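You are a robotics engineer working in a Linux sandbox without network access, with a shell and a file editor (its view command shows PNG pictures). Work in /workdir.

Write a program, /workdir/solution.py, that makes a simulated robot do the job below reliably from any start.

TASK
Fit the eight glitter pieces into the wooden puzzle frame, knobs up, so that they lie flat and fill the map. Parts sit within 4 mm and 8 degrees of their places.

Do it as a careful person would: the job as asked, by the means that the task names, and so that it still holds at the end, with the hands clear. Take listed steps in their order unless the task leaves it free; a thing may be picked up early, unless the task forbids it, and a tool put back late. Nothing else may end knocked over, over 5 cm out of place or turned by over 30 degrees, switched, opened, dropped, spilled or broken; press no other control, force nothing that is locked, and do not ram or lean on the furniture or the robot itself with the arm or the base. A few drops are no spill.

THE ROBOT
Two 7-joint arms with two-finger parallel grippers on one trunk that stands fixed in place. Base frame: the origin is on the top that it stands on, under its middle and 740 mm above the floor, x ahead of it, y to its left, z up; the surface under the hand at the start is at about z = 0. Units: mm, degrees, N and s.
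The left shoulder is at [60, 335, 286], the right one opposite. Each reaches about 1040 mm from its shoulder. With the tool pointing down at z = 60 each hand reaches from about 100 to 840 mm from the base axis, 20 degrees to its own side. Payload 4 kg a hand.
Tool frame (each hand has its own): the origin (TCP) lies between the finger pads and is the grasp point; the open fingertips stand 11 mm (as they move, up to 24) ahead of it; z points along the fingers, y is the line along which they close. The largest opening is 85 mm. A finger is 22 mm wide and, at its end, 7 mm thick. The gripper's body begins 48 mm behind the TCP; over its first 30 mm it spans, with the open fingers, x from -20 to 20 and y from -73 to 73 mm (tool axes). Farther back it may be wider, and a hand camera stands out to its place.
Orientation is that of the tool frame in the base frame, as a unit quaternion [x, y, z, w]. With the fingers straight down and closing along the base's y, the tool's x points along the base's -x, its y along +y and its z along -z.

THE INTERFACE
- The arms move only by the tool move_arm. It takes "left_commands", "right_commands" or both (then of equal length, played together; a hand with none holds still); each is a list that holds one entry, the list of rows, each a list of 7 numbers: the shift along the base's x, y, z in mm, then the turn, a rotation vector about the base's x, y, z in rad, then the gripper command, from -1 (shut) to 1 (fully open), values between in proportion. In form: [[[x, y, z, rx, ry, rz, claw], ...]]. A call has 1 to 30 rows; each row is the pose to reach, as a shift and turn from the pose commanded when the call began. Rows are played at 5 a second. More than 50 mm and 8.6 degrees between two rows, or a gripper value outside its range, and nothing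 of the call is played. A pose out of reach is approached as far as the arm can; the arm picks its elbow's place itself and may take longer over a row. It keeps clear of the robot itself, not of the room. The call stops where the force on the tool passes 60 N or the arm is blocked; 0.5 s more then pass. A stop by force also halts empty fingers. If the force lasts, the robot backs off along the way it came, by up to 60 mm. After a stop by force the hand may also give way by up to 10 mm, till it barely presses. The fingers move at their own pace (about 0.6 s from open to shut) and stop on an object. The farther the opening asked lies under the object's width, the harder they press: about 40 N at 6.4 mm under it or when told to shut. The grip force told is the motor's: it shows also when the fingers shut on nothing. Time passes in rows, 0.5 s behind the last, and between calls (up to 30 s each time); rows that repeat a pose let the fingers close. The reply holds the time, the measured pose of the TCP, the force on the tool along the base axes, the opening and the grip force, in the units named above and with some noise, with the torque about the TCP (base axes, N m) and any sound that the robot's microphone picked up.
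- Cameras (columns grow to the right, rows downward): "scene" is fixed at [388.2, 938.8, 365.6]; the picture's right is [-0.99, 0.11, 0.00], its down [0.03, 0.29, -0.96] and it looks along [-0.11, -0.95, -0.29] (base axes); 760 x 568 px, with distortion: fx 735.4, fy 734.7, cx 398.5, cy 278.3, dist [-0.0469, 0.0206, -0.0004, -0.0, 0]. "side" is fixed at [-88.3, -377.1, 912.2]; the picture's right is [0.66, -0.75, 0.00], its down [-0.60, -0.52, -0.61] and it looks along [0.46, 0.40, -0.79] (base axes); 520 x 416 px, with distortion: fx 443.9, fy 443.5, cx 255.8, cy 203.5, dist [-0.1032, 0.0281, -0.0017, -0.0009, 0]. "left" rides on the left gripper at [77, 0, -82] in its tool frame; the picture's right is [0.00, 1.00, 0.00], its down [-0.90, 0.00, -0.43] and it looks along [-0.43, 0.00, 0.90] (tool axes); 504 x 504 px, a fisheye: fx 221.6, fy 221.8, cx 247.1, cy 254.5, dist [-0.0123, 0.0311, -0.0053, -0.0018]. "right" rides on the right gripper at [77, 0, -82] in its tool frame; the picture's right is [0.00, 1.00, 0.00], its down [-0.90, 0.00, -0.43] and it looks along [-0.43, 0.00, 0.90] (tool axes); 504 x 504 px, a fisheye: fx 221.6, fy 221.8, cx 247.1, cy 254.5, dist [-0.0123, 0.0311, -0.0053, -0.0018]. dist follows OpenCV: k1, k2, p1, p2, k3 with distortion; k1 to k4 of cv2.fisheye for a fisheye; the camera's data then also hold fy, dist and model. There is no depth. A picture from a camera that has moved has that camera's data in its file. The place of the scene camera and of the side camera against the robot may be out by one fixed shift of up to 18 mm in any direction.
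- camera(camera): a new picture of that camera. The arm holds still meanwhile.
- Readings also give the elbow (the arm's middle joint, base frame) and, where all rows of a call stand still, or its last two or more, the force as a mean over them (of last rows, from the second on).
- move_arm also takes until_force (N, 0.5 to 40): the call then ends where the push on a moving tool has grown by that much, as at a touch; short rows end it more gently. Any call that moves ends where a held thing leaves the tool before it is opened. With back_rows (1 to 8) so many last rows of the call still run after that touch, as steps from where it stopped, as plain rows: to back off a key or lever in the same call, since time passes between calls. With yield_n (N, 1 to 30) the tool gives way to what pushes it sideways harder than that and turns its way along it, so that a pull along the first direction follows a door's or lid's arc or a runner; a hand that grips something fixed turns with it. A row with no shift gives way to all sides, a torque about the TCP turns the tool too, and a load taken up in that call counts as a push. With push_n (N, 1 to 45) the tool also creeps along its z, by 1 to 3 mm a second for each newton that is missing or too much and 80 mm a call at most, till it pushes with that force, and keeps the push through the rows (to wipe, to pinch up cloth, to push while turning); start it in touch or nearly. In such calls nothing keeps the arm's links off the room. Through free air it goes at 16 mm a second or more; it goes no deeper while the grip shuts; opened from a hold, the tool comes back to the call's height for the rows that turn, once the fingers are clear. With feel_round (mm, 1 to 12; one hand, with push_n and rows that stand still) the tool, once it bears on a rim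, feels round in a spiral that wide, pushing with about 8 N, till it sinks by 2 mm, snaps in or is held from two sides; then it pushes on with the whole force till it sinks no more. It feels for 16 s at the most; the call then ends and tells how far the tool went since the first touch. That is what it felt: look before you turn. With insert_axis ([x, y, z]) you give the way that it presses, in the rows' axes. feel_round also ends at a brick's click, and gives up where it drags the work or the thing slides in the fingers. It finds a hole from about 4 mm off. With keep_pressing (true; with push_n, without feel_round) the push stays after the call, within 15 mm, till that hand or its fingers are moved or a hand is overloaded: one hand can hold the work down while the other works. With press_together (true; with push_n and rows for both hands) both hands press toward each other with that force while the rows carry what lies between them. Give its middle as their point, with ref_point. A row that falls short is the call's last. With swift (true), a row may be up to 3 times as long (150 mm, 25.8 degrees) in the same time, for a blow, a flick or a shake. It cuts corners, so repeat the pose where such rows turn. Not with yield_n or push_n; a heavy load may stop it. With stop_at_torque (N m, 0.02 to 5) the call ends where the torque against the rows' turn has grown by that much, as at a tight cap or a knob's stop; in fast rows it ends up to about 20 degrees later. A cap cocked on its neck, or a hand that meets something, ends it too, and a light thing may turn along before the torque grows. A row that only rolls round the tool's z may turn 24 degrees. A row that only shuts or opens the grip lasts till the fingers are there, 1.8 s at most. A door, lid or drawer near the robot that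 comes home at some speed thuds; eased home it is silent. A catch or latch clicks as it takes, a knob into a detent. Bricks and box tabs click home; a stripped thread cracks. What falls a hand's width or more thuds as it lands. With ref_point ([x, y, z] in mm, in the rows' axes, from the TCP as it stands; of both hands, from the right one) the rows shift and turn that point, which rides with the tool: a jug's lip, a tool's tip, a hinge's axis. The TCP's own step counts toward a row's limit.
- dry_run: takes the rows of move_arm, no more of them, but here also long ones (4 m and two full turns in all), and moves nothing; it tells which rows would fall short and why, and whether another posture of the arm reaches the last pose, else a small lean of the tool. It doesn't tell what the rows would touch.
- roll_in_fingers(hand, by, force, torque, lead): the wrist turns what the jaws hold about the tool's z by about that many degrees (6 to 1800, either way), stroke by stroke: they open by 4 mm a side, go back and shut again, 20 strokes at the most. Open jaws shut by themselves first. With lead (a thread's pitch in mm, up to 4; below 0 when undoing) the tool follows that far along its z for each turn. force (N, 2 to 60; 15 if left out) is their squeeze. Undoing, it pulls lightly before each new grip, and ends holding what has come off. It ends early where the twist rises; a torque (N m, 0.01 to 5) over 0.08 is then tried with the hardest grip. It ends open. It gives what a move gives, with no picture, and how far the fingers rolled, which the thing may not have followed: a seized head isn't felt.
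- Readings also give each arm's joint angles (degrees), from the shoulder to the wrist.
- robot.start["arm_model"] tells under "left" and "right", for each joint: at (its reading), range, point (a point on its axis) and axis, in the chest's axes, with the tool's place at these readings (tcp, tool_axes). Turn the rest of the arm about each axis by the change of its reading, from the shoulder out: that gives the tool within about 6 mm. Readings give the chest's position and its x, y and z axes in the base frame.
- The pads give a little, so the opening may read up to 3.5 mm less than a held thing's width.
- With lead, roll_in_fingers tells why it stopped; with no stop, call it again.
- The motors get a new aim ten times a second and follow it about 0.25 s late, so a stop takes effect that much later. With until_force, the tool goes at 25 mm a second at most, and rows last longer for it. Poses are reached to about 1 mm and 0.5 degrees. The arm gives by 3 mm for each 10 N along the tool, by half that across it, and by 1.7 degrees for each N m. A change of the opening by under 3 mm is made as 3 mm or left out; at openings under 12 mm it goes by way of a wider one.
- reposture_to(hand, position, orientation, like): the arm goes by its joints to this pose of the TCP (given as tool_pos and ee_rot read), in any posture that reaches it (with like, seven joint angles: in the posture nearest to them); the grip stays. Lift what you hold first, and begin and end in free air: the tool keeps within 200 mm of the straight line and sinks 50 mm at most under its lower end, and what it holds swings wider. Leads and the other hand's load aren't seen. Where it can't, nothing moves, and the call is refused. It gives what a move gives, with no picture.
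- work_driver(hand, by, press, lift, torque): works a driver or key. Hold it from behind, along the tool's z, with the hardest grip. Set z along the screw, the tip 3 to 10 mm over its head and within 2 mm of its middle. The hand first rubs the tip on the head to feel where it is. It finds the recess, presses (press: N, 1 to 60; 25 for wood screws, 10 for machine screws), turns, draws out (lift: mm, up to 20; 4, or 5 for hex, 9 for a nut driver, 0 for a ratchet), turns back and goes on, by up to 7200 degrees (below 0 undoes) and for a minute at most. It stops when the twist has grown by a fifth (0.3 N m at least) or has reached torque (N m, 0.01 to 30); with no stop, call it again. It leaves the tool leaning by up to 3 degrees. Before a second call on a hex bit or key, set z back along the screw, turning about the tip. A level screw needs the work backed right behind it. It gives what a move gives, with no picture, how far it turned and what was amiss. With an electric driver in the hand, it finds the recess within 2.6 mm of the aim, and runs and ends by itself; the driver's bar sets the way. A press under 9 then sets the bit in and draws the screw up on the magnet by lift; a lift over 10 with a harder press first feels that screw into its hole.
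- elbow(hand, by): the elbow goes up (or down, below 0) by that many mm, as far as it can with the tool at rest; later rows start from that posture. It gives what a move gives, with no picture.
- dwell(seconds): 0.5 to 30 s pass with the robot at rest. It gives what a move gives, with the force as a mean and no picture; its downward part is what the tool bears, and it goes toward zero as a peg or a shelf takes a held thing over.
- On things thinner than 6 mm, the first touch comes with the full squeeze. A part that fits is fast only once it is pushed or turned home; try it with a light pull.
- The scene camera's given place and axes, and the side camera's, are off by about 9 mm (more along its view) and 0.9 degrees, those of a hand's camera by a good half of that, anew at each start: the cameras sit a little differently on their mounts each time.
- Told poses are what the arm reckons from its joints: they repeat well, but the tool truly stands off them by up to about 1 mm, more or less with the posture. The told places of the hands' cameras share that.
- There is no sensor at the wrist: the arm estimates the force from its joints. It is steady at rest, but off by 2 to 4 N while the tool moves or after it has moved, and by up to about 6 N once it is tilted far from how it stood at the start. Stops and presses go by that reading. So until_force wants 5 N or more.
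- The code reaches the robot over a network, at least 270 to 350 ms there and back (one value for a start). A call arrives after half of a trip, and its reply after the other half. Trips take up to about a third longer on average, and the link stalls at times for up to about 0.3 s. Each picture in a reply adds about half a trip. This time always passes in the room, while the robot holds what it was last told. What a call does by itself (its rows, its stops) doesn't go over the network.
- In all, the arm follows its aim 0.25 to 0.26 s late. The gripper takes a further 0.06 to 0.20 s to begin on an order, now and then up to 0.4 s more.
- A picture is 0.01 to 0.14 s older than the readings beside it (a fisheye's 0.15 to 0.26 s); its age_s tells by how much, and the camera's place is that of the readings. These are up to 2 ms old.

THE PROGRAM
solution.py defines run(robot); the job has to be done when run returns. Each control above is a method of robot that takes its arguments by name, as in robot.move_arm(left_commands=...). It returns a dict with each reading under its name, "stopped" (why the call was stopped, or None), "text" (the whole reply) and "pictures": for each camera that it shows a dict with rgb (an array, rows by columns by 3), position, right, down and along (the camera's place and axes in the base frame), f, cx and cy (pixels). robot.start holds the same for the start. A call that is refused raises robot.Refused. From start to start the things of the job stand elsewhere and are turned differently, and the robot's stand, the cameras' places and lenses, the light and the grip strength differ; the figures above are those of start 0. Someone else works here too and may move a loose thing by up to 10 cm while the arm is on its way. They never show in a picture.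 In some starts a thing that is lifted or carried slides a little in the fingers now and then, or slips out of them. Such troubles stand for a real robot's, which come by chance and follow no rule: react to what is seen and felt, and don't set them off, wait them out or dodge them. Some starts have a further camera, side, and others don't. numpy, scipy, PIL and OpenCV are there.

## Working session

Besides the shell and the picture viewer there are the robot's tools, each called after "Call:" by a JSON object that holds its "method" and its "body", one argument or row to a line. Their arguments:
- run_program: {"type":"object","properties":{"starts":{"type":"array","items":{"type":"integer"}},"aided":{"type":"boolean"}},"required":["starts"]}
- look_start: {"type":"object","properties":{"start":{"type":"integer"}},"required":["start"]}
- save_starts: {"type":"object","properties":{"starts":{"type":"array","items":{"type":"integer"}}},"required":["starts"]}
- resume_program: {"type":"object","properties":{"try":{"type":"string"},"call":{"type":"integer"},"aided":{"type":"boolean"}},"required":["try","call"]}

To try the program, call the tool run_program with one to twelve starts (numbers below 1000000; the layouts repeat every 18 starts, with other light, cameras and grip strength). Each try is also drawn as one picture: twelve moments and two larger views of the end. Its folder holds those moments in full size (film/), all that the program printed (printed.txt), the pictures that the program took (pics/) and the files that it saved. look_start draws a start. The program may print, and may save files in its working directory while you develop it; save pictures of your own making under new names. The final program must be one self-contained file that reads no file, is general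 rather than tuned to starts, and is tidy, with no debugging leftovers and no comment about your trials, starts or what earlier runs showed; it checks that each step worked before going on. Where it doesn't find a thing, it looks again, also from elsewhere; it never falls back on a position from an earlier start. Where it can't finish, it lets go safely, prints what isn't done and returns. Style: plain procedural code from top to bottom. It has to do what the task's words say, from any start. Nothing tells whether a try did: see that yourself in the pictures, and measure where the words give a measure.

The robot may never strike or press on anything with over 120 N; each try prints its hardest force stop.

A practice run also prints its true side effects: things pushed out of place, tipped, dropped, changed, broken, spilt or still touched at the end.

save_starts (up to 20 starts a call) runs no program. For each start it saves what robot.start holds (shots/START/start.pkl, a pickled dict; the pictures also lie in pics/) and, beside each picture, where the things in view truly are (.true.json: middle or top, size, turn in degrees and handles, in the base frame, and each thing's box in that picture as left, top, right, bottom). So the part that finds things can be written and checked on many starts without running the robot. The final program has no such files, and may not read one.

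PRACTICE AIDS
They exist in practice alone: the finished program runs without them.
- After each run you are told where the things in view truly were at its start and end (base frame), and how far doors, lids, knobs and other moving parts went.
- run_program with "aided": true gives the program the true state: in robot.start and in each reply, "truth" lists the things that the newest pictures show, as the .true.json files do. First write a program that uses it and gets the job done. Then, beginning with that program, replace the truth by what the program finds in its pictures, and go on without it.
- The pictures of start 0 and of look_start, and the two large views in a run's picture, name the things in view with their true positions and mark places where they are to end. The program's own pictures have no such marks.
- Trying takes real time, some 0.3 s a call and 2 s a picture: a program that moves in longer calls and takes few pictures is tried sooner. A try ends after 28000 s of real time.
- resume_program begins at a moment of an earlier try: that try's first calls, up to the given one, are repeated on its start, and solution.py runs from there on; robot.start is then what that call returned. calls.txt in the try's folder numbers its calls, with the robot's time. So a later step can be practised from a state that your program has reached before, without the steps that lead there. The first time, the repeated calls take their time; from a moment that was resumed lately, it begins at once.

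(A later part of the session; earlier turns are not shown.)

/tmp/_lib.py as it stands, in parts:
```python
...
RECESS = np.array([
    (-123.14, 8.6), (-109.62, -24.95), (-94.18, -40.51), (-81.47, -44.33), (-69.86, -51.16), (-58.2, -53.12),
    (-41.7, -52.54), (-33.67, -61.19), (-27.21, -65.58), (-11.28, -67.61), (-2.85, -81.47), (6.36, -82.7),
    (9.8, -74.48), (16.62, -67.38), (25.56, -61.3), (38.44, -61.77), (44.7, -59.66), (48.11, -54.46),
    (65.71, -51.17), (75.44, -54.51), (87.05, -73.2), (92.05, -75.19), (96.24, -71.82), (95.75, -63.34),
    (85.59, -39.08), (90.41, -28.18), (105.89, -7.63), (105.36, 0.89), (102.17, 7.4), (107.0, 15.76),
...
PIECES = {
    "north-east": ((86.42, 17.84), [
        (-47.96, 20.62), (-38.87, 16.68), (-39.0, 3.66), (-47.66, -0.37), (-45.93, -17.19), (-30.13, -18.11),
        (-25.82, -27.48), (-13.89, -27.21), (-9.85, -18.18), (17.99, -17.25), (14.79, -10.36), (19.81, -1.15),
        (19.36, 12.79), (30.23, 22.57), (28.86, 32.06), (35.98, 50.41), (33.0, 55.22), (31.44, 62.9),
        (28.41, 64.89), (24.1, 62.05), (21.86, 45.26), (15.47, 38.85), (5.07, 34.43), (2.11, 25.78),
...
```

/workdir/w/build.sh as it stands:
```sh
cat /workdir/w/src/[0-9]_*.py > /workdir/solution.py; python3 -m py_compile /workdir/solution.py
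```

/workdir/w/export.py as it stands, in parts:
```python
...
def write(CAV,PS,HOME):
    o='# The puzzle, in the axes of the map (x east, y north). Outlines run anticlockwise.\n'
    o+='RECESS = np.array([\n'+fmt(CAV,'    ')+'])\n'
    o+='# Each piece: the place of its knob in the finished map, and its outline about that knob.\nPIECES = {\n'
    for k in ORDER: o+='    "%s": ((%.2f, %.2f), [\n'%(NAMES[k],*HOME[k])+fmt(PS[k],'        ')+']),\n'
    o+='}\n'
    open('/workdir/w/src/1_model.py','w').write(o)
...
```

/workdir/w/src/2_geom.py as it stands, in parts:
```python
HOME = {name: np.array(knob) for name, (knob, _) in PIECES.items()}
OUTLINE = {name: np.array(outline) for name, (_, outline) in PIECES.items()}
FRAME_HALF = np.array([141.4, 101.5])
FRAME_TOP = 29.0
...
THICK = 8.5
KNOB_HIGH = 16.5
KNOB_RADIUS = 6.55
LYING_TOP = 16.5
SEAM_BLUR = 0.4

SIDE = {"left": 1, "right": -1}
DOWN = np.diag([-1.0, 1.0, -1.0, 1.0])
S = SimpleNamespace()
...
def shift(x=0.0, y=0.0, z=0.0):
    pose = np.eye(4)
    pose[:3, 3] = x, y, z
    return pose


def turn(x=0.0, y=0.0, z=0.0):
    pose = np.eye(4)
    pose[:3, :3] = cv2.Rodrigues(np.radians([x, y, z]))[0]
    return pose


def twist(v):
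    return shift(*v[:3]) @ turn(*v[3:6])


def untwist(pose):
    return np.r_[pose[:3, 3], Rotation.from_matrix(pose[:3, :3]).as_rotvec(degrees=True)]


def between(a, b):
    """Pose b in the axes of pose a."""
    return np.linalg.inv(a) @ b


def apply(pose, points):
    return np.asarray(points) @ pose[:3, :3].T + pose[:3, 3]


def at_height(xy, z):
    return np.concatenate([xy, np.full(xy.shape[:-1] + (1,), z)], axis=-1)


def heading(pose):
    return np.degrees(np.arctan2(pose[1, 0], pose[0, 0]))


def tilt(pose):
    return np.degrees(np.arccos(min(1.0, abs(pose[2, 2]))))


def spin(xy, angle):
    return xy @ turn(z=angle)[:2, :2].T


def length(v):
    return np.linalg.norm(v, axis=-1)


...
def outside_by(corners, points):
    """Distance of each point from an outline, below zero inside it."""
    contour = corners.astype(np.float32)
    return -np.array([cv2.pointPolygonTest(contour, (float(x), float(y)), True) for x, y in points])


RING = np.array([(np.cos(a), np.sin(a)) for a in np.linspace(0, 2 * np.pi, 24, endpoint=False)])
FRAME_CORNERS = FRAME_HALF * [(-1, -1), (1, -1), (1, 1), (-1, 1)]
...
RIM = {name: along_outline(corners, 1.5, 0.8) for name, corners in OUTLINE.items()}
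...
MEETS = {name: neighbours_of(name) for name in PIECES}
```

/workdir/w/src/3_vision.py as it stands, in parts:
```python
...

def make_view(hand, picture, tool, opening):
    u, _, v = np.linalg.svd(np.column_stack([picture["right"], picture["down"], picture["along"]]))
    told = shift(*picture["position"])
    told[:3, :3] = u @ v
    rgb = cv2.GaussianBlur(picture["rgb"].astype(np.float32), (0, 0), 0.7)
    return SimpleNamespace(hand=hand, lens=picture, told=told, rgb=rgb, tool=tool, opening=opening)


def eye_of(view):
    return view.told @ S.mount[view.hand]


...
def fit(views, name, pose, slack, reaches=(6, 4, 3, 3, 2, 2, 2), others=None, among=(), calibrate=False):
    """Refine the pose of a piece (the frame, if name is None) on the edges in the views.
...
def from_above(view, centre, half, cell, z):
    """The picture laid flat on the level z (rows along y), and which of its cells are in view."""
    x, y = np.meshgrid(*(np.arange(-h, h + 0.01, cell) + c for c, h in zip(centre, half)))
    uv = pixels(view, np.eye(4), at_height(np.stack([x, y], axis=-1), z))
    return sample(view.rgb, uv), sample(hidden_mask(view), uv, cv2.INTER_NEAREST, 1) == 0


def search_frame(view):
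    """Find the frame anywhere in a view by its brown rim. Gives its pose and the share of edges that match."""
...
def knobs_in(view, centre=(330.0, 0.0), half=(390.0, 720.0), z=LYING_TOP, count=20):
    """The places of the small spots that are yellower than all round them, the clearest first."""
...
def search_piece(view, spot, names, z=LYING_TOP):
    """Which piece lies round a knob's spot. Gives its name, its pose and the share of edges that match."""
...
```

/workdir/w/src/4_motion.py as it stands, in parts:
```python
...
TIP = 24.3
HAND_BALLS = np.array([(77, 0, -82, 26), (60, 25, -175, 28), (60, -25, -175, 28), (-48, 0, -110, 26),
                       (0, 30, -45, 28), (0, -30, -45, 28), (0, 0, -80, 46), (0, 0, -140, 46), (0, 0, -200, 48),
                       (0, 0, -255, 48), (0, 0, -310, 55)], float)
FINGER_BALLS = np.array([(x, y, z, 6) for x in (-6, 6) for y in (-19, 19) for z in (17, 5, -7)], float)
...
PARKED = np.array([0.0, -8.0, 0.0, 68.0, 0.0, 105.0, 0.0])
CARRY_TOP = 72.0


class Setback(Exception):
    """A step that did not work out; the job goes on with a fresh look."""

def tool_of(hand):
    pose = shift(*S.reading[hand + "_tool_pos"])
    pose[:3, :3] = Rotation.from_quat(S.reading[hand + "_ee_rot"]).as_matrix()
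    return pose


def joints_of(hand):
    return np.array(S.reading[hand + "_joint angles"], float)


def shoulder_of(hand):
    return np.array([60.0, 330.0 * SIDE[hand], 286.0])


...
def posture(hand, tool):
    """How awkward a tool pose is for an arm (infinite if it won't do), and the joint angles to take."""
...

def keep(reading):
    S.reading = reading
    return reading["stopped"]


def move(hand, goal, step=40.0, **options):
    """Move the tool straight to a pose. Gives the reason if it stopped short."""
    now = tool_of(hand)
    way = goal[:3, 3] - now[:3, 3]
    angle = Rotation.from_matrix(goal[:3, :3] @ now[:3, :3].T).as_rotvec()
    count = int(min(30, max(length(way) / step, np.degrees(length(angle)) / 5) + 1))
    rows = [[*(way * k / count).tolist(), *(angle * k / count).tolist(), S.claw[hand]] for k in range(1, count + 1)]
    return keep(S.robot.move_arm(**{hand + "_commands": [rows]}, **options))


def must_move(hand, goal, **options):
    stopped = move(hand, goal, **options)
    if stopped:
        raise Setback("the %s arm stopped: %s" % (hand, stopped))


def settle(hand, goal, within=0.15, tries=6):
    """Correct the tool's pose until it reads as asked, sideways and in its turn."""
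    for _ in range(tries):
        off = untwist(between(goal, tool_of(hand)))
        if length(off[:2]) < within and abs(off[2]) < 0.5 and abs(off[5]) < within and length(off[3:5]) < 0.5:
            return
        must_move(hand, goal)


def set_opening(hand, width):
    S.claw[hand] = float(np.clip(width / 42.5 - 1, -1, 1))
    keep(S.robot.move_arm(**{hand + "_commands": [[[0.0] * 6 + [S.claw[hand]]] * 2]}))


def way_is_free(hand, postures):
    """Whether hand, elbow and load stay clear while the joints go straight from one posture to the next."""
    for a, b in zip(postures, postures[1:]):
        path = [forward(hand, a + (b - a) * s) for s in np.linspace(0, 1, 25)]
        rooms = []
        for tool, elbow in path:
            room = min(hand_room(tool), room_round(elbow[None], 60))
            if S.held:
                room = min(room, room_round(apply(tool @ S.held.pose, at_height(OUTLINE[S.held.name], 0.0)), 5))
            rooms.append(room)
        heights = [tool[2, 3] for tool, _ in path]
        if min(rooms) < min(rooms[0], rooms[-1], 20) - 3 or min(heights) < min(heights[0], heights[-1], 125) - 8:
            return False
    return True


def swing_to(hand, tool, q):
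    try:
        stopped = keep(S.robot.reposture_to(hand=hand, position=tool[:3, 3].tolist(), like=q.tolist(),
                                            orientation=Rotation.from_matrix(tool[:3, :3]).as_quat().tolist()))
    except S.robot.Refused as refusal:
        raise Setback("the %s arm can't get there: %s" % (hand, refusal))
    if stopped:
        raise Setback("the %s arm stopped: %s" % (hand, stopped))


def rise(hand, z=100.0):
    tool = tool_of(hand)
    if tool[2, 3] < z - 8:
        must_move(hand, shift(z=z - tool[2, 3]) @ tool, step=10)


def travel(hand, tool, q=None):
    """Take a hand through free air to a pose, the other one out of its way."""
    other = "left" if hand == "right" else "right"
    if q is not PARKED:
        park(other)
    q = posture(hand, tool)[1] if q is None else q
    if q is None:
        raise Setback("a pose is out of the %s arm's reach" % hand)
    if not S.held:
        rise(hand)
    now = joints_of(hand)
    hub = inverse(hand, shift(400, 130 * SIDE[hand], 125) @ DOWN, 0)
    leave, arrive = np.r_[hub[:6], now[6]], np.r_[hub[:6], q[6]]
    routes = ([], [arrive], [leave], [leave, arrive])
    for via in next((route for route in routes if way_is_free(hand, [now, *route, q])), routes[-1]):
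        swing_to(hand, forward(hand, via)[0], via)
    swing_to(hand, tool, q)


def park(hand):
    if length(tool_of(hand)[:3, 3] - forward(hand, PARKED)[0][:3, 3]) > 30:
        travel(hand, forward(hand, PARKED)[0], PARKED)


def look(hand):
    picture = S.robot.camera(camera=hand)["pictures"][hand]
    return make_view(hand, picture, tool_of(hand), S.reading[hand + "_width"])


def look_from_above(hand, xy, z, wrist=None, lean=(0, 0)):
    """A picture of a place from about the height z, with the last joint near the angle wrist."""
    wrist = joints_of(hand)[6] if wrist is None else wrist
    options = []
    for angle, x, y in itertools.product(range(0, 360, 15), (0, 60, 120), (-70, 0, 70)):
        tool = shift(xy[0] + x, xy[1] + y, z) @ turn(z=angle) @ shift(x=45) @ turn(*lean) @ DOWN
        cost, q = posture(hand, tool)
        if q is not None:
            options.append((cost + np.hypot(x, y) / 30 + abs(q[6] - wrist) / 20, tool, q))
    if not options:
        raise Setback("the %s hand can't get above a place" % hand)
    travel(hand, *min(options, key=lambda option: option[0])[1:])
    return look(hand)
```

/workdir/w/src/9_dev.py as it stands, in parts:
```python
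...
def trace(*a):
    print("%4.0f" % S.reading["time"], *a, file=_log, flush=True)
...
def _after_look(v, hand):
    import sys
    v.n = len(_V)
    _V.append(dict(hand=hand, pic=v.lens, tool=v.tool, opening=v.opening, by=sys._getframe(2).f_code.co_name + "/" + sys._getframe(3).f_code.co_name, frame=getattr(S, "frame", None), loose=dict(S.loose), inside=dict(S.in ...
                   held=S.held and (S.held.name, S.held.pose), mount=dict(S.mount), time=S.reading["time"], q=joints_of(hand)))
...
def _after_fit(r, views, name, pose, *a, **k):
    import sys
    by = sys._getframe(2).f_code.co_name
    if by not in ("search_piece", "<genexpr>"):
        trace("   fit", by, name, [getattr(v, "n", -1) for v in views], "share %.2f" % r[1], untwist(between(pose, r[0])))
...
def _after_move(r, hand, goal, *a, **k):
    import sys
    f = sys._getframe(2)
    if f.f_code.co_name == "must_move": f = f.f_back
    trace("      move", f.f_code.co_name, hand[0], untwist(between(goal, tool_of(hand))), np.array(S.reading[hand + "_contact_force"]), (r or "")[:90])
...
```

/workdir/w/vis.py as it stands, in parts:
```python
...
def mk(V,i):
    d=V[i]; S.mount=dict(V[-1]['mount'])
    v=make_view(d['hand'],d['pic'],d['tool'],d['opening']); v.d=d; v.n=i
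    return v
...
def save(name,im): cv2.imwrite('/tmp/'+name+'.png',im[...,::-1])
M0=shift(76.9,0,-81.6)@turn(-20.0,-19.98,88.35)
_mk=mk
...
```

```bash
cd /workdir/w; python3 - <<'E'
p='src/2_geom.py'; s=open(p).read()
s=s.replace('''RING = np.array(''','''CAMERA_SEAT = shift(76.9, 0.0, -81.6) @ turn(-20.0, -20.0, 88.35)
RING = np.array(''')
open(p,'w').write(s)

p='src/3_vision.py'; s=open(p).read()
old=s[s.index('def make_view'):s.index('def eye_of')]
new='''def make_view(hand, picture, opening):
    u, _, v = np.linalg.svd(np.column_stack([picture["right"], picture["down"], picture["along"]]))
    told = shift(*picture["position"])
    told[:3, :3] = u @ v
    rgb = cv2.GaussianBlur(picture["rgb"].astype(np.float32), (0, 0), 0.7)
    return SimpleNamespace(hand=hand, lens=picture, rgb=rgb, tool=told @ np.linalg.inv(CAMERA_SEAT), opening=opening)


def from_tool(view):
    """The same view in the tool's own axes, for things that ride with the hand."""
    return SimpleNamespace(**{**vars(view), "tool": np.eye(4)})


'''
s=s.replace(old,new).replace('return view.told @ S.mount[view.hand]','return view.tool @ CAMERA_SEAT @ S.mount[view.hand]')
open(p,'w').write(s)

p='src/4_motion.py'; s=open(p).read()
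old=s[s.index('def tool_of'):s.index('def joints_of')]
new='''def told_tool(hand):
    pose = shift(*S.reading[hand + "_tool_pos"])
    pose[:3, :3] = Rotation.from_quat(S.reading[hand + "_ee_rot"]).as_matrix()
    return pose


def tool_of(hand):
    """The tool's pose as its camera's place implies it, which is a little off the told one."""
    return shift(*S.offset[hand]) @ told_tool(hand)


'''
s=s.replace(old,new)
old=s[s.index('def keep('):s.index('def way_is_free')]
new='''def keep(reading):
    S.reading = reading
    return reading["stopped"]


def follow_aim(hand, aim, stopped):
    """Rows count from the pose last commanded, and the tool scatters round that; keep an estimate of it."""
    off = untwist(between(aim, told_tool(hand)))
    S.aim[hand] = aim @ twist(off if stopped or length(off) > 3 else 0.2 * off)


def move(hand, goal, step=40.0, **options):
    """Move the tool straight to a pose. Gives the reason if it stopped short."""
    start, aim = S.aim[hand], shift(*-S.offset[hand]) @ goal
    way = aim[:3, 3] - start[:3, 3]
    angle = Rotation.from_matrix(aim[:3, :3] @ start[:3, :3].T).as_rotvec()
    count = int(min(30, max(length(way) / step, np.degrees(length(angle)) / 5) + 1))
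    rows = [[*(way * k / count).tolist(), *(angle * k / count).tolist(), S.claw[hand]] for k in range(1, count + 1)]
    stopped = keep(S.robot.move_arm(**{hand + "_commands": [rows]}, **options))
    follow_aim(hand, aim, stopped)
    return stopped


def must_move(hand, goal, **options):
    stopped = move(hand, goal, **options)
    if stopped:
        raise Setback("the %s arm stopped: %s" % (hand, stopped))


def set_opening(hand, width):
    claw = float(np.clip(width / 42.5 - 1, -1, 1))
    if claw != S.claw[hand]:
        S.claw[hand] = claw
        keep(S.robot.move_arm(**{hand + "_commands": [[[0.0] * 6 + [claw]] * 2]}))


'''
s=s.replace(old,new)
old=s[s.index('def swing_to'):s.index('def rise')]
new='''def swing_to(hand, tool, q):
    aim = shift(*-S.offset[hand]) @ tool
    try:
        stopped = keep(S.robot.reposture_to(hand=hand, position=aim[:3, 3].tolist(), like=q.tolist(),
                                            orientation=Rotation.from_matrix(aim[:3, :3]).as_quat().tolist()))
    except S.robot.Refused as refusal:
        raise Setback("the %s arm can't get there: %s" % (hand, refusal))
    follow_aim(hand, aim, stopped)
    if stopped:
        raise Setback("the %s arm stopped: %s" % (hand, stopped))


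'''
s=s.replace(old,new)
old=s[s.index('def look(hand)'):s.index('def look_from_above')]
new='''def look(hand):
    keep(S.robot.dwell(seconds=0.5))
    view = make_view(hand, S.robot.camera(camera=hand)["pictures"][hand], S.reading[hand + "_width"])
    S.offset[hand] += 0.4 * (view.tool - tool_of(hand))[:3, 3]
    return view


'''
s=s.replace(old,new)
open(p,'w').write(s)
E
cat > src/5_task.py <<'E'
# ---------------------------------------------------------------- keeping track of frame and pieces

def place_of(name):
    """Where a piece belongs, in the frame's axes."""
    return shift(*HOME[name], SEATED_TOP)


def misfit(name, pose):
    """How far the outline of a piece at a pose in the frame is from its place at most: sideways, and upward."""
    corners = at_height(OUTLINE[name], 0.0)
    off = apply(pose, corners) - apply(place_of(name), corners)
    return length(off[:, :2]).max(), off[:, 2].max()


def all_poses(but=None):
    poses = {**S.loose, **{name: S.frame @ pose for name, pose in S.seated.items()}}
    return {name: pose for name, pose in poses.items() if name != but}


def over_frame(point, margin=0.0):
    return bool(np.all(np.abs(apply(np.linalg.inv(S.frame), [*point[:2], FRAME_TOP])[:2]) < FRAME_HALF + margin))


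def company(name, pose):
    """What a piece at this pose lies against."""
    sideways, upward = misfit(name, between(S.frame, pose))
    return ["frame", *S.seated] if sideways < 5 and upward < 5 else []


def note(name, pose):
    """Book a piece as loose at a pose; with no pose, as not known."""
    if name in all_poses():
        S.last_seen[name] = all_poses()[name][:2, 3]
    S.loose.pop(name, None)
    S.seated.pop(name, None)
    if pose is not None:
        S.loose[name] = pose
        S.right_limit = min(S.right_limit, pose[1, 3] - 90)
        S.front_limit = max(S.front_limit, pose[0, 3] + 90)


def find_pieces(views, **area):
    """Search the views for the pieces whose places are not known, and book those that show clearly."""
    finds = []
    for view in views:
        for spot in knobs_in(view, **area):
            distance = length(spot - eye_of(view)[:2, 3])
            if distance < 520:
                name, pose, share, score = search_piece(view, spot, PIECES, FRAME_TOP + 5 if over_frame(spot) else LYING_TOP)
                if share > 0.55 and share + score > 1.05:
                    finds.append((share + score - distance / 3000, name, pose))
    for _, name, pose in sorted(finds, key=lambda find: -find[0]):
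        known = all_poses()
        if name not in known and all(length(pose[:2, 3] - other[:2, 3]) > 25 for other in known.values()):
            note(name, pose)


def level_spots(view):
    """Places well inside the work board: it is pink, where the table is yellow."""
    centre, half, cell = np.array([410.0, 0.0]), np.array([220.0, 420.0]), 5.0
    flat, in_view = from_above(view, centre, half, cell, 8.0)
    board = (in_view & (flat[..., 2] > 0.89 * flat[..., 1])).astype(np.uint8)
    board = cv2.morphologyEx(board, cv2.MORPH_CLOSE, np.ones((5, 5), np.uint8))
    inner = cv2.distanceTransform(np.pad(board, 1), cv2.DIST_L2, 3)[1:-1, 1:-1] * cell > 35
    return list(centre - half + 4 * cell * np.argwhere(inner[::4, ::4])[:, ::-1])


def overview(hand, y=230.0, z=300.0):
    travel(hand, shift(400, SIDE[hand] * y, z) @ turn(z=SIDE[hand] * (15 + max(0, y - 230) / 4)) @ DOWN)
    return look(hand)


def find_frame(hand):
    for y in (100.0, 230.0, -50.0):
        pose, share = search_frame(overview(hand, y, 260.0))
        if share > 0.6:
            S.frame = pose
            return
    raise Setback("the frame is not to be seen")


def search_for(name):
    """Look for a piece where it was last, then from more and more places."""
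    hands = sorted(SIDE, key=lambda hand: tool_of(hand)[2, 3])
    if name in S.last_seen:
        xy = S.last_seen.pop(name)
        find_pieces([look_from_above(hands[0], xy, 160)], centre=xy, half=(180.0, 180.0), count=14)
    for (y, z), hand in itertools.product(((230.0, 300.0), (60.0, 220.0), (340.0, 200.0)), hands):
        if name not in all_poses():
            find_pieces([overview(hand, y, z)])
    if name not in all_poses():
        raise Setback("the %s piece is not to be seen" % name)


def calibrate(hand):
    """Find how a hand's camera really sits, from views of the frame with the hand turned and leaned."""
    S.mount[hand] = np.eye(4)
    wide = overview(hand)
    views = [look_from_above(hand, S.frame[:2, 3], z, wrist, lean) for z, wrist, lean in (
        (140, 135, (0, 0)), (150, 70, (0, 18)), (110, 0, (0, 0)), (150, -60, (0, -15)), (140, -130, (0, 0)))]
    pose, share = search_frame(views[-1])
    if share < 0.6:
        S.frame = None
        raise Setback("the frame is not where it was")
    S.frame, _ = fit(views, None, pose, [10, 10, 10, 3, 3, 3], (16, 14, 12, 9, 6, 4, 3, 2, 2, 2), calibrate=True)
    if any(fit([view], None, S.frame, [0.2, 0.2, 0.2, 0.03, 0.03, 0.03], (2, 2))[1] < 0.75 for view in views):
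        raise Setback("the %s camera could not be calibrated" % hand)
    S.wide_views[hand] = wide
    S.spots += level_spots(wide)
    if len(S.wide_views) == len(SIDE):
        find_pieces(S.wide_views.values())


def refit_frame(views, hiding):
    """Follow the frame in new views; search for it if it has been moved."""
    pose, share = fit(views, None, S.frame, [3, 3, 3, 0.7, 0.7, 1], (7, 5, 4, 3, 2, 2), hiding)
    if share < 0.6:
        pose, share = search_frame(views[-1])
        pose, share = fit(views, None, pose, [3, 3, 3, 1, 1, 2], (5, 4, 3, 2, 2),
                          {**hiding, **{name: pose @ seat for name, seat in S.seated.items()}})
    if share < 0.6:
        S.inspected = False
        raise Setback("the frame is not where it was")
    S.frame = pose


def inspect():
    """Measure the frame and the pieces in it from two places, and book those that lie flat in their places."""
    hand = S.hand
    views = [look_from_above(hand, apply(S.frame, [x, 0, 0])[:2], 105) for x in (-55, 55)]
    try:
        refit_frame(views, all_poses())
    except Setback:
        find_frame(hand)
        raise
    for name, pose in all_poses().items():
        if not company(name, pose):
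            continue
        pose, share = fit_piece(views, name, pose)
        sideways, upward = misfit(name, between(S.frame, pose))
        trace("   seen", name, "share %.2f side %.1f up %.1f" % (share, sideways, upward))
        note(name, pose if share > 0.55 else None)
        if share > 0.55 and sideways < 3.5 and upward < 3.0:
            level = place_of(name) @ twist(untwist(between(S.frame @ place_of(name), pose)) * [1, 1, 0, 0, 0, 1])
            pose, _ = fit(views, name, S.frame @ level, [1, 1, 0.15, 0.1, 0.1, 1.5], (3, 2, 2), among=company(name, pose))
            note(name, None)
            S.seated[name] = between(S.frame, pose)
    S.inspected = True


# ---------------------------------------------------------------- picking up

def grip_at(angle, lean):
    """The tool's pose on a knob, in the piece's axes."""
    return shift(z=2.0 + 11 * abs(np.sin(np.radians(lean)))) @ turn(z=angle) @ turn(y=lean) @ DOWN @ shift(z=-TIP)


def room_among_things(tool, name):
    """The least free room between the hand and the frame or the other pieces."""
    balls = np.vstack([HAND_BALLS[:6], FINGER_BALLS])
    points = apply(tool, balls[:, :3])
    local = apply(np.linalg.inv(S.frame), points)
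    room = [length(np.maximum(np.column_stack([np.abs(local[:, :2]) - FRAME_HALF, local[:, 2]]), 0))]
    for pose in all_poses(but=name).values():
        local = apply(np.linalg.inv(pose), points)
        room.append(np.hypot(np.maximum(length(local[:, :2]) - KNOB_RADIUS, 0), np.maximum(local[:, 2] - KNOB_HIGH, 0)))
    return (np.array(room) - balls[:, 3]).min()


def reach_cost(hand, tool):
    """How awkward it is to work at a tool pose and to come down to it from above."""
    (low, q), (high, above) = posture(hand, tool), posture(hand, shift(z=65) @ tool)
    if q is None or above is None or abs(q[6] - above[6]) > 90:
        return np.inf
    return max(low, high)


def plan_grasp(name):
    """Choose hand and grip for a piece. direct tells whether that grip can also put it in its place."""
    pose, goal = all_poses()[name], S.frame @ place_of(name)
    options = []
    for hand, angle, lean in itertools.product(SIDE, range(0, 360, 10), (0, 8, 16, 24, 32, -8, -16, -24, -32)):
        grip = grip_at(angle, lean)
        cost = reach_cost(hand, pose @ grip)
        if cost == np.inf:
            continue
        cost += max(0, 3 - room_among_things(pose @ grip, name)) + abs(lean) / (6 if lean > 0 else 3)
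        cost += 0.7 * (hand != S.hand) + S.grips_tried.count((name, hand, angle // 60))
        seen = apply(np.linalg.inv(grip), at_height(RIM[name][0], 0.0))
        placing = reach_cost(hand, goal @ grip) + 8 * np.mean((seen[:, 0] < 0) & (np.abs(seen[:, 1]) < 24))
        direct = lean == 0 and placing < 8
        options.append((cost + (placing if direct else 9), hand, grip, direct, angle))
    if not options:
        raise Setback("the %s piece is out of reach" % name)
    _, hand, grip, direct, angle = min(options, key=lambda option: option[0])
    S.grips_tried.append((name, hand, angle // 60))
    return hand, grip, direct


def fit_piece(views, name, pose):
    """Refine a piece's pose, trying a fresh search round its knob if the edges don't match."""
    slack, reaches = [3, 3, 4, 5, 5, 4], (4, 3, 3, 2, 2)
    results = [fit(views, name, pose, slack, wide + reaches, among=company(name, pose)) for wide in ((), (6, 5))]
    if max(share for _, share in results) < 0.75:
        guess = search_piece(views[-1], pose[:2, 3], [name], pose[2, 3])[1]
        results.append(fit(views, name, guess, slack, reaches, among=company(name, guess)))
    return max(results, key=lambda result: result[1])


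def check_place(views, name):
    """Book the pose of the piece under the hand; look round for it if it isn't there."""
    expected = all_poses()[name]
    pose, share = fit_piece(views, name, expected)
    note(name, pose if share > 0.6 else None)
    if share <= 0.6:
        find_pieces(views[-1:], centre=expected[:2, 3], half=(160.0, 160.0), count=10)
    if share <= 0.6 or length(pose[:3, 3] - expected[:3, 3]) > 20 or length(untwist(between(expected, pose))[3:]) > 14:
        raise Setback("the %s piece is not where it was" % name)
    return pose


def side_step(hand, above):
    """A pose near the one above a grip from which the camera sees the piece at another angle."""
    cost, q = posture(hand, above)
    for x, y in ((-100, 0), (-80, 50), (-80, -50), (-50, 0), (0, 60), (0, -60)):
        way = apply(above, [x, y, 0]) - above[:3, 3]
        tool = shift(*way[:2], 10) @ above
        other_cost, other = posture(hand, tool)
        if other_cost < cost + 3 and np.abs(other - q).max() < 45 and other[2] == q[2]:
            return tool
    return above


def pick_up(name, hand, grip):
    travel(hand, side_step(hand, shift(z=65) @ all_poses()[name] @ grip))
    set_opening(hand, 85)
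    views = [look(hand)]
    pose = check_place(views, name)
    must_move(hand, shift(z=65) @ pose @ grip, step=25)
    must_move(hand, pose @ shift(z=KNOB_HIGH + 10) @ grip, step=10)
    views.append(look(hand))
    pose = check_place(views, name)
    set_opening(hand, 30)
    must_move(hand, pose @ shift(z=KNOB_HIGH + 4) @ grip)
    must_move(hand, pose @ grip, step=3, until_force=8)
    set_opening(hand, 0)
    if not 8 < S.reading[hand + "_width"] < 16:
        raise Setback("the fingers did not shut on the knob of the %s piece" % name)
    view = look(hand)
    in_hand = between(view.tool, pose)
    in_hand[1, 3] = 0.0
    S.held = SimpleNamespace(name=name, pose=in_hand, views=[])
    note(name, None)
    must_move(hand, shift(z=10) @ view.tool, step=3)
    must_move(hand, shift(z=max(30, CARRY_TOP - pose[2, 3])) @ view.tool, step=10)
    measure_held(look(hand))


def measure_held(view, learn=True):
    """Check how the piece sits in the fingers. Height and tilt are known from the pick-up, unless it has slid."""
    held, view = S.held, from_tool(view)
    if view.opening < 8:
        raise Setback("the %s piece slipped out of the fingers" % held.name)
    firm, loose, reaches = [1, 1, 0.1, 0.15, 0.15, 1.5], [3, 3, 4, 6, 6, 4], (3, 3, 2, 2)
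    pose, share = fit([view], held.name, held.pose, firm, reaches)
    free, free_share = max((fit([view], held.name, held.pose, loose, wide + reaches) for wide in ((), (8, 6, 5, 4))),
                           key=lambda result: result[1])
    trace("   held %.2f %.2f" % (share, free_share), untwist(between(held.pose, pose)), untwist(between(held.pose, free)))
    if free_share < 0.5:
        raise Setback("the %s piece can't be made out in the fingers" % held.name)
    if share < free_share - 0.25:
        trace("SLID")
        held.pose, held.views = free, [view]
    elif learn:
        held.views.append(view)
        held.pose, _ = fit(held.views, held.name, held.pose, firm, reaches)


def tool_for(pose):
    """The tool's pose that puts the held piece at a pose."""
    return pose @ np.linalg.inv(S.held.pose)


def clear_hand():
    """Open the fingers a little, draw them straight back off the knob, and rise."""
    hand = S.hand
    if S.claw[hand] < 1:
        set_opening(hand, 26)
        must_move(hand, tool_of(hand) @ shift(z=-22), step=5)
        set_opening(hand, 85)
    rise(hand)


def let_go():
    note(S.held.name, tool_of(S.hand) @ S.held.pose)
    S.held = None
    clear_hand()


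def set_aside():
    """Put the held piece down on a free spot of the board, from where it can be taken to its place."""
    name, hand = S.held.name, S.hand
    goal = S.frame @ place_of(name)
    placers = [h for h in SIDE if any(reach_cost(h, goal @ grip_at(a, 0)) < 5 for a in range(0, 360, 30))] or list(SIDE)
    things = [apply(S.frame, at_height(FRAME_CORNERS, 0.0))[:, :2]]
    things += [apply(pose, at_height(OUTLINE[other], 0.0))[:, :2] for other, pose in S.loose.items()]
    options = []
    for xy in S.spots:
        next_reach = min(abs(length(xy - shoulder_of(h)[:2]) - 470) for h in placers)
        for angle in range(0, 360, 30) if next_reach < 190 else ():
            pose = shift(*xy, LYING_TOP) @ turn(z=angle)
            outline = spin(RIM[name][0][::5], angle) + xy
            room = min(outside_by(thing, outline).min() for thing in things)
            if room > 8:
                cost = reach_cost(hand, tool_for(pose)) + max(0, 30 - room) / 5 + max(0, next_reach - 100) / 30
                options.append((cost + length(xy - tool_of(hand)[:2, 3]) / 400, pose))
    cost, pose = min(options, key=lambda option: option[0], default=(np.inf, None))
    if cost == np.inf:
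        raise Setback("no free spot for the %s piece" % name)
    travel(hand, shift(z=CARRY_TOP - LYING_TOP) @ tool_for(pose))
    measure_held(look(hand))
    must_move(hand, shift(z=14) @ tool_for(pose), step=10, until_force=8)
    move(hand, shift(z=-14) @ tool_for(pose), step=1.5, until_force=5)
    let_go()


# ---------------------------------------------------------------- fitting in

def roomiest_pose(name, reach):
    """The pose near a piece's place with the most room all round it, in the frame's axes, and that room."""
    others = [apply(pose, at_height(OUTLINE[other], 0.0))[:, :2] for other, pose in S.seated.items()
              if length(HOME[other] - HOME[name]) < 110]
    points = RIM[name][0]

    def gaps(v):
        outline = spin(points, v[2]) + HOME[name] + v[:2]
        return np.min([-outside_by(RECESS, outline)] + [outside_by(other, outline) for other in others], axis=0)

    def cost(v):
        return np.log(np.exp(-5 * np.minimum(gaps(v), 1.6)).sum()) / 5 + 0.01 * (v @ v) + max(0, length(v[:2]) - reach)

    simplex = np.vstack([np.zeros(3), 0.5 * np.eye(3)])
    v = minimize(cost, np.zeros(3), method="Nelder-Mead", options={"initial_simplex": simplex, "xatol": 0.02, "fatol": 0.005}).x
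    return shift(*v[:2]) @ place_of(name) @ turn(z=v[2]), gaps(v).min()


def look_while_holding(learn):
    view = look(S.hand)
    measure_held(view, learn)
    refit_frame([view], {**all_poses(), S.held.name: view.tool @ S.held.pose})


def height_over_floor():
    return between(S.frame @ place_of(S.held.name), tool_of(S.hand) @ S.held.pose)[2, 3]


def hold_at(pose, height, **options):
    """Bring the held piece to a height over a pose in the frame."""
    return move(S.hand, tool_for(S.frame @ shift(z=height) @ pose), **options)


def feel_in(aim):
    """Lower the held piece until it touches; where it meets an edge, try again a little to the side."""
    for k in range(8):
        pose = aim @ shift(*spin(np.array([0.35 * np.sqrt(k), 0.0]), 137.5 * k))
        hold_at(pose, HOVER, step=3)
        hold_at(pose, -3, step=1.0, until_force=5)
        trace("touch", S.held.name, k, "height", round(height_over_floor(), 2),
              untwist(between(S.frame @ aim, tool_of(S.hand) @ S.held.pose)), S.reading[S.hand + "_contact_force"])
        if height_over_floor() < 3:
            return True
    hold_at(aim, HOVER, step=3)
    return False


def put_in():
    name, hand = S.held.name, S.hand
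    aim, room = roomiest_pose(name, 2.0)
    trace("room", round(room, 2), untwist(between(place_of(name), aim)))
    travel(hand, shift(z=CARRY_TOP - FRAME_TOP) @ tool_for(S.frame @ aim))
    look_while_holding(learn=True)
    S.inspected = False
    hold_at(aim, 30, step=10)
    hold_at(aim, HOVER + 1, step=4, until_force=8)
    for _ in range(2):
        look_while_holding(learn=False)
        if feel_in(aim):
            break
    else:
        raise Setback("the %s piece does not go in" % name)
    open_sides = RIM[name][1][~np.isin(MEETS[name], ["frame", *S.seated])].sum(axis=0)
    hold_at(shift(*-0.3 * open_sides / max(1, length(open_sides))) @ place_of(name), height_over_floor() + 0.5, step=0.7)
    let_go()


# ---------------------------------------------------------------- the job

def recover():
    """After a setback: put down what is held, or note where it fell, and get the hand clear."""
    if S.held and S.reading[S.hand + "_width"] < 8:
        S.last_seen[S.held.name] = tool_of(S.hand)[:2, 3]
        S.held, S.inspected = None, False
    if S.held:
        rise(S.hand, 105)
        set_aside()
    clear_hand()


def work_on(name):
    if name not in S.loose:
        search_for(name)
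    hand, grip, direct = plan_grasp(name)
    trace("handle", name, hand, "direct", direct, round(heading(grip)), "lean", round(tilt(grip)), all_poses()[name][:3, 3], round(tilt(all_poses()[name])))
    pick_up(name, hand, grip)
    if direct:
        put_in()
    else:
        set_aside()


def next_step():
    """Do the next thing that is needed; False if nothing is left to try."""
    todo = [name for name in PIECES if name not in S.seated and S.turns[name] < 8]
    if S.held or S.claw[S.hand] < 1:
        recover()
    elif S.frame is None:
        find_frame(S.hand)
    elif len(S.wide_views) < len(SIDE):
        calibrate(next(hand for hand in SIDE if hand not in S.wide_views))
        trace("mount", S.hand, untwist(S.mount[S.hand]), untwist(S.frame), S.offset)
    elif not S.inspected:
        inspect()
        trace("seated", {n[:1] + n[-4:]: untwist(between(place_of(n), p))[[0, 1, 5]].round(1).tolist() for n, p in S.seated.items()})
    elif todo:
        name = min(todo, key=lambda name: not (name in S.loose and over_frame(S.loose[name][:2, 3])))
        S.turns[name] += 1
        work_on(name)
    else:
        return False
    return True


def run(robot):
    S.robot, S.reading, S.hand = robot, robot.start, "left"
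    S.claw = {hand: 1.0 for hand in SIDE}
    S.aim = {hand: told_tool(hand) for hand in SIDE}
    S.offset = {hand: np.zeros(3) for hand in SIDE}
    S.mount = {hand: np.eye(4) for hand in SIDE}
    S.right_limit, S.front_limit = -455.0, 680.0
    S.loose, S.seated, S.last_seen, S.held, S.inspected = {}, {}, {}, None, True
    S.wide_views, S.spots, S.grips_tried, S.turns = {}, [], [], dict.fromkeys(PIECES, 0)

    views = [make_view(hand, robot.start["pictures"][hand], 85.0) for hand in SIDE]
    pose, share = max((search_frame(view) for view in views), key=lambda result: result[1])
    S.frame = pose if share > 0.6 else None

    for _ in range(40):
        try:
            while next_step():
                pass
            break
        except Setback as setback:
            print("Setback:", setback)
            trace("SETBACK", setback)
    for hand in SIDE:
        park(hand)
    left_over = [name for name in PIECES if name not in S.seated]
    print("Not done: " + ", ".join(left_over) if left_over else "All eight pieces lie in the frame.")
E
python3 - <<'E'
p='/workdir/w/src/2_geom.py'; s=open(p).read()
s=s.replace('SEAM_BLUR = 0.4\n','SEATED_TOP = 1.9\nSEAM_BLUR = 0.4\n'); open(p,'w').write(s)
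p='/workdir/w/src/4_motion.py'; s=open(p).read()
s=s.replace('CARRY_TOP = 72.0\n','CARRY_TOP = 72.0\nHOVER = THICK + 2.0\n')
s=s.replace('''        park(other)
    q = posture''','''        park(other)
        S.hand = hand
    q = posture''')
open(p,'w').write(s)
p='/workdir/w/src/9_dev.py'; s=open(p).read()
s=s.replace('tool=v.tool, opening','tool=v.tool, read=told_tool(hand), opening').replace('inside=dict(S.inside)','inside=dict(S.seated)')
s=s.replace('if by not in ("search_piece", "<genexpr>"):','if by not in ("search_piece", "<genexpr>", "measure_held"):')
s=s.replace('if f.f_code.co_name == "must_move"','if f.f_code.co_name in ("must_move", "hold_at")')
open(p,'w').write(s)
p='/workdir/w/vis.py'; s=open(p).read()
s=s[:s.index('M0=shift')]
s=s.replace("make_view(d['hand'],d['pic'],d['tool'],d['opening'])","make_view(d['hand'],d['pic'],d['opening'])")
open(p,'w').write(s)
E
cat > src/8_exp.py <<'E'


# ---- experiment: repeated insertions with deliberate offsets
_feel_in = feel_in
_rng = np.random.default_rng(1)
def _rel(aim): return untwist(between(S.frame @ aim, tool_of(S.hand) @ S.held.pose))
def feel_in(aim):
    hand = S.hand
    if S.held.name in ("gulf", "south-east") and not getattr(S, "exp_" + S.held.name[0], 0):
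        setattr(S, "exp_" + S.held.name[0], 1)
        for k in range(6):
            off = shift(*spin(np.array([1.3, 0.0]), 60 * k + 20)) @ turn(z=0.4 * (-1) ** k)
            hold_at(aim @ off, HOVER, step=3)
            hold_at(aim @ off, -3, step=1.0, until_force=5)
            trace("EXP touch", k, _rel(aim))
            if height_over_floor() > 3:
                t = S.reading["time"]
                r = S.robot.move_arm(**{hand + "_commands": [[[0.0] * 6 + [-1.0]] * 2]}, push_n=6, feel_round=3 if k % 2 else 2)
                keep(r); follow_aim(hand, S.aim[hand], True)
                trace("EXP feel", round(S.reading["time"] - t, 1), _rel(aim), r[hand + "_contact_force"], r["stopped"], "|", r["text"][:420].replace("\n", " "))
            move(hand, shift(z=HOVER + 1 - height_over_floor()) @ tool_of(hand), step=2)
            look_while_holding(False)
    return _feel_in(aim)
_next = next_step
def next_step():
    return _next() if len(S.seated) < 4 else False
E
sh build.sh
```

```text
(no output)
```

Call:
{"method": "run_program", "body": {
  "starts": [11,0]
}}

```text
start 11: the program ran to its end; ended at 720 s after 334 calls; force stops 0; side effects: none; picture: runs/009_start11/film.png
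truly, at the start (base frame, mm): puzzle frame middle [345.0, 28.0, 19.0], turned -89.0 degrees; puzzle piece middle [317.0, -308.0, 21.0], turned -17.0 degrees; puzzle piece middle [492.0, 245.0, 21.0], turned 143.0 degrees; puzzle piece middle [305.0, 332.0, 21.0], turned 23.0 degrees; puzzle piece middle [525.0, -188.0, 21.0], turned -11.0 degrees; puzzle piece middle [245.0, -189.0, 21.0], turned -159.0 degrees; puzzle piece middle [460.0, 423.0, 21.0], turned -40.0 degrees; puzzle piece middle [184.0, 269.0, 18.0], turned 162.0 degrees; puzzle piece middle [424.0, -367.0, 21.0], turned 51.0 degrees; work board middle [388.0, 29.0, 4.0], turned -89.0 degrees
truly, at the end (base frame, mm): puzzle frame middle [339.0, 21.0, 19.0], turned -91.0 degrees; puzzle piece middle [317.0, -308.0, 21.0], turned -17.0 degrees; puzzle piece middle [492.0, 245.0, 21.0], turned 143.0 degrees; puzzle piece middle [305.0, 332.0, 21.0], turned 23.0 degrees; puzzle piece middle [525.0, -188.0, 21.0], turned -11.0 degrees; puzzle piece middle [370.0, 11.0, 35.0], turned -91.0 degrees; puzzle piece middle [303.0, 14.0, 35.0], turned -91.0 degrees; puzzle piece middle [375.0, -60.0, 35.0], turned -91.0 degrees; puzzle piece middle [302.0, -48.0, 35.0], turned -91.0 degrees
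Setback: the gulf piece does not go in
Not done: northern plains, southern plains, north-west, south-west

start 0: the program ran to its end; ended at 505 s after 258 calls; force stops 0; side effects: none; picture: runs/009_start0/film.png
truly, at the start (base frame, mm): puzzle frame middle [250.0, 19.0, 17.0], turned 10.0 degrees; puzzle piece middle [232.0, -313.0, 21.0], turned -85.0 degrees; puzzle piece middle [496.0, 51.0, 21.0], turned 18.0 degrees; puzzle piece middle [296.0, 387.0, 21.0], turned -8.0 degrees; puzzle piece middle [511.0, -74.0, 21.0], turned -151.0 degrees; puzzle piece middle [308.0, -190.0, 21.0], turned -117.0 degrees; puzzle piece middle [467.0, 405.0, 21.0], turned -94.0 degrees; puzzle piece middle [352.0, 246.0, 21.0], turned -61.0 degrees; puzzle piece middle [507.0, -297.0, 21.0], turned -177.0 degrees; work board middle [386.0, 37.0, 4.0], turned -93.0 degrees
truly, at the end (base frame, mm): puzzle frame middle [250.0, 19.0, 17.0], turned 10.0 degrees; puzzle piece middle [232.0, -313.0, 21.0], turned -85.0 degrees; puzzle piece middle [496.0, 51.0, 21.0], turned 18.0 degrees; puzzle piece middle [296.0, 387.0, 21.0], turned -8.0 degrees; puzzle piece middle [511.0, -74.0, 21.0], turned -151.0 degrees; puzzle piece middle [256.0, 52.0, 34.0], turned 10.0 degrees; puzzle piece middle [264.0, -15.0, 34.0], turned 9.0 degrees; puzzle piece middle [323.0, 69.0, 35.0], turned 10.0 degrees; puzzle piece middle [325.0, -6.0, 35.0], turned 10.0 degrees
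Not done: northern plains, southern plains, north-west, south-west
```

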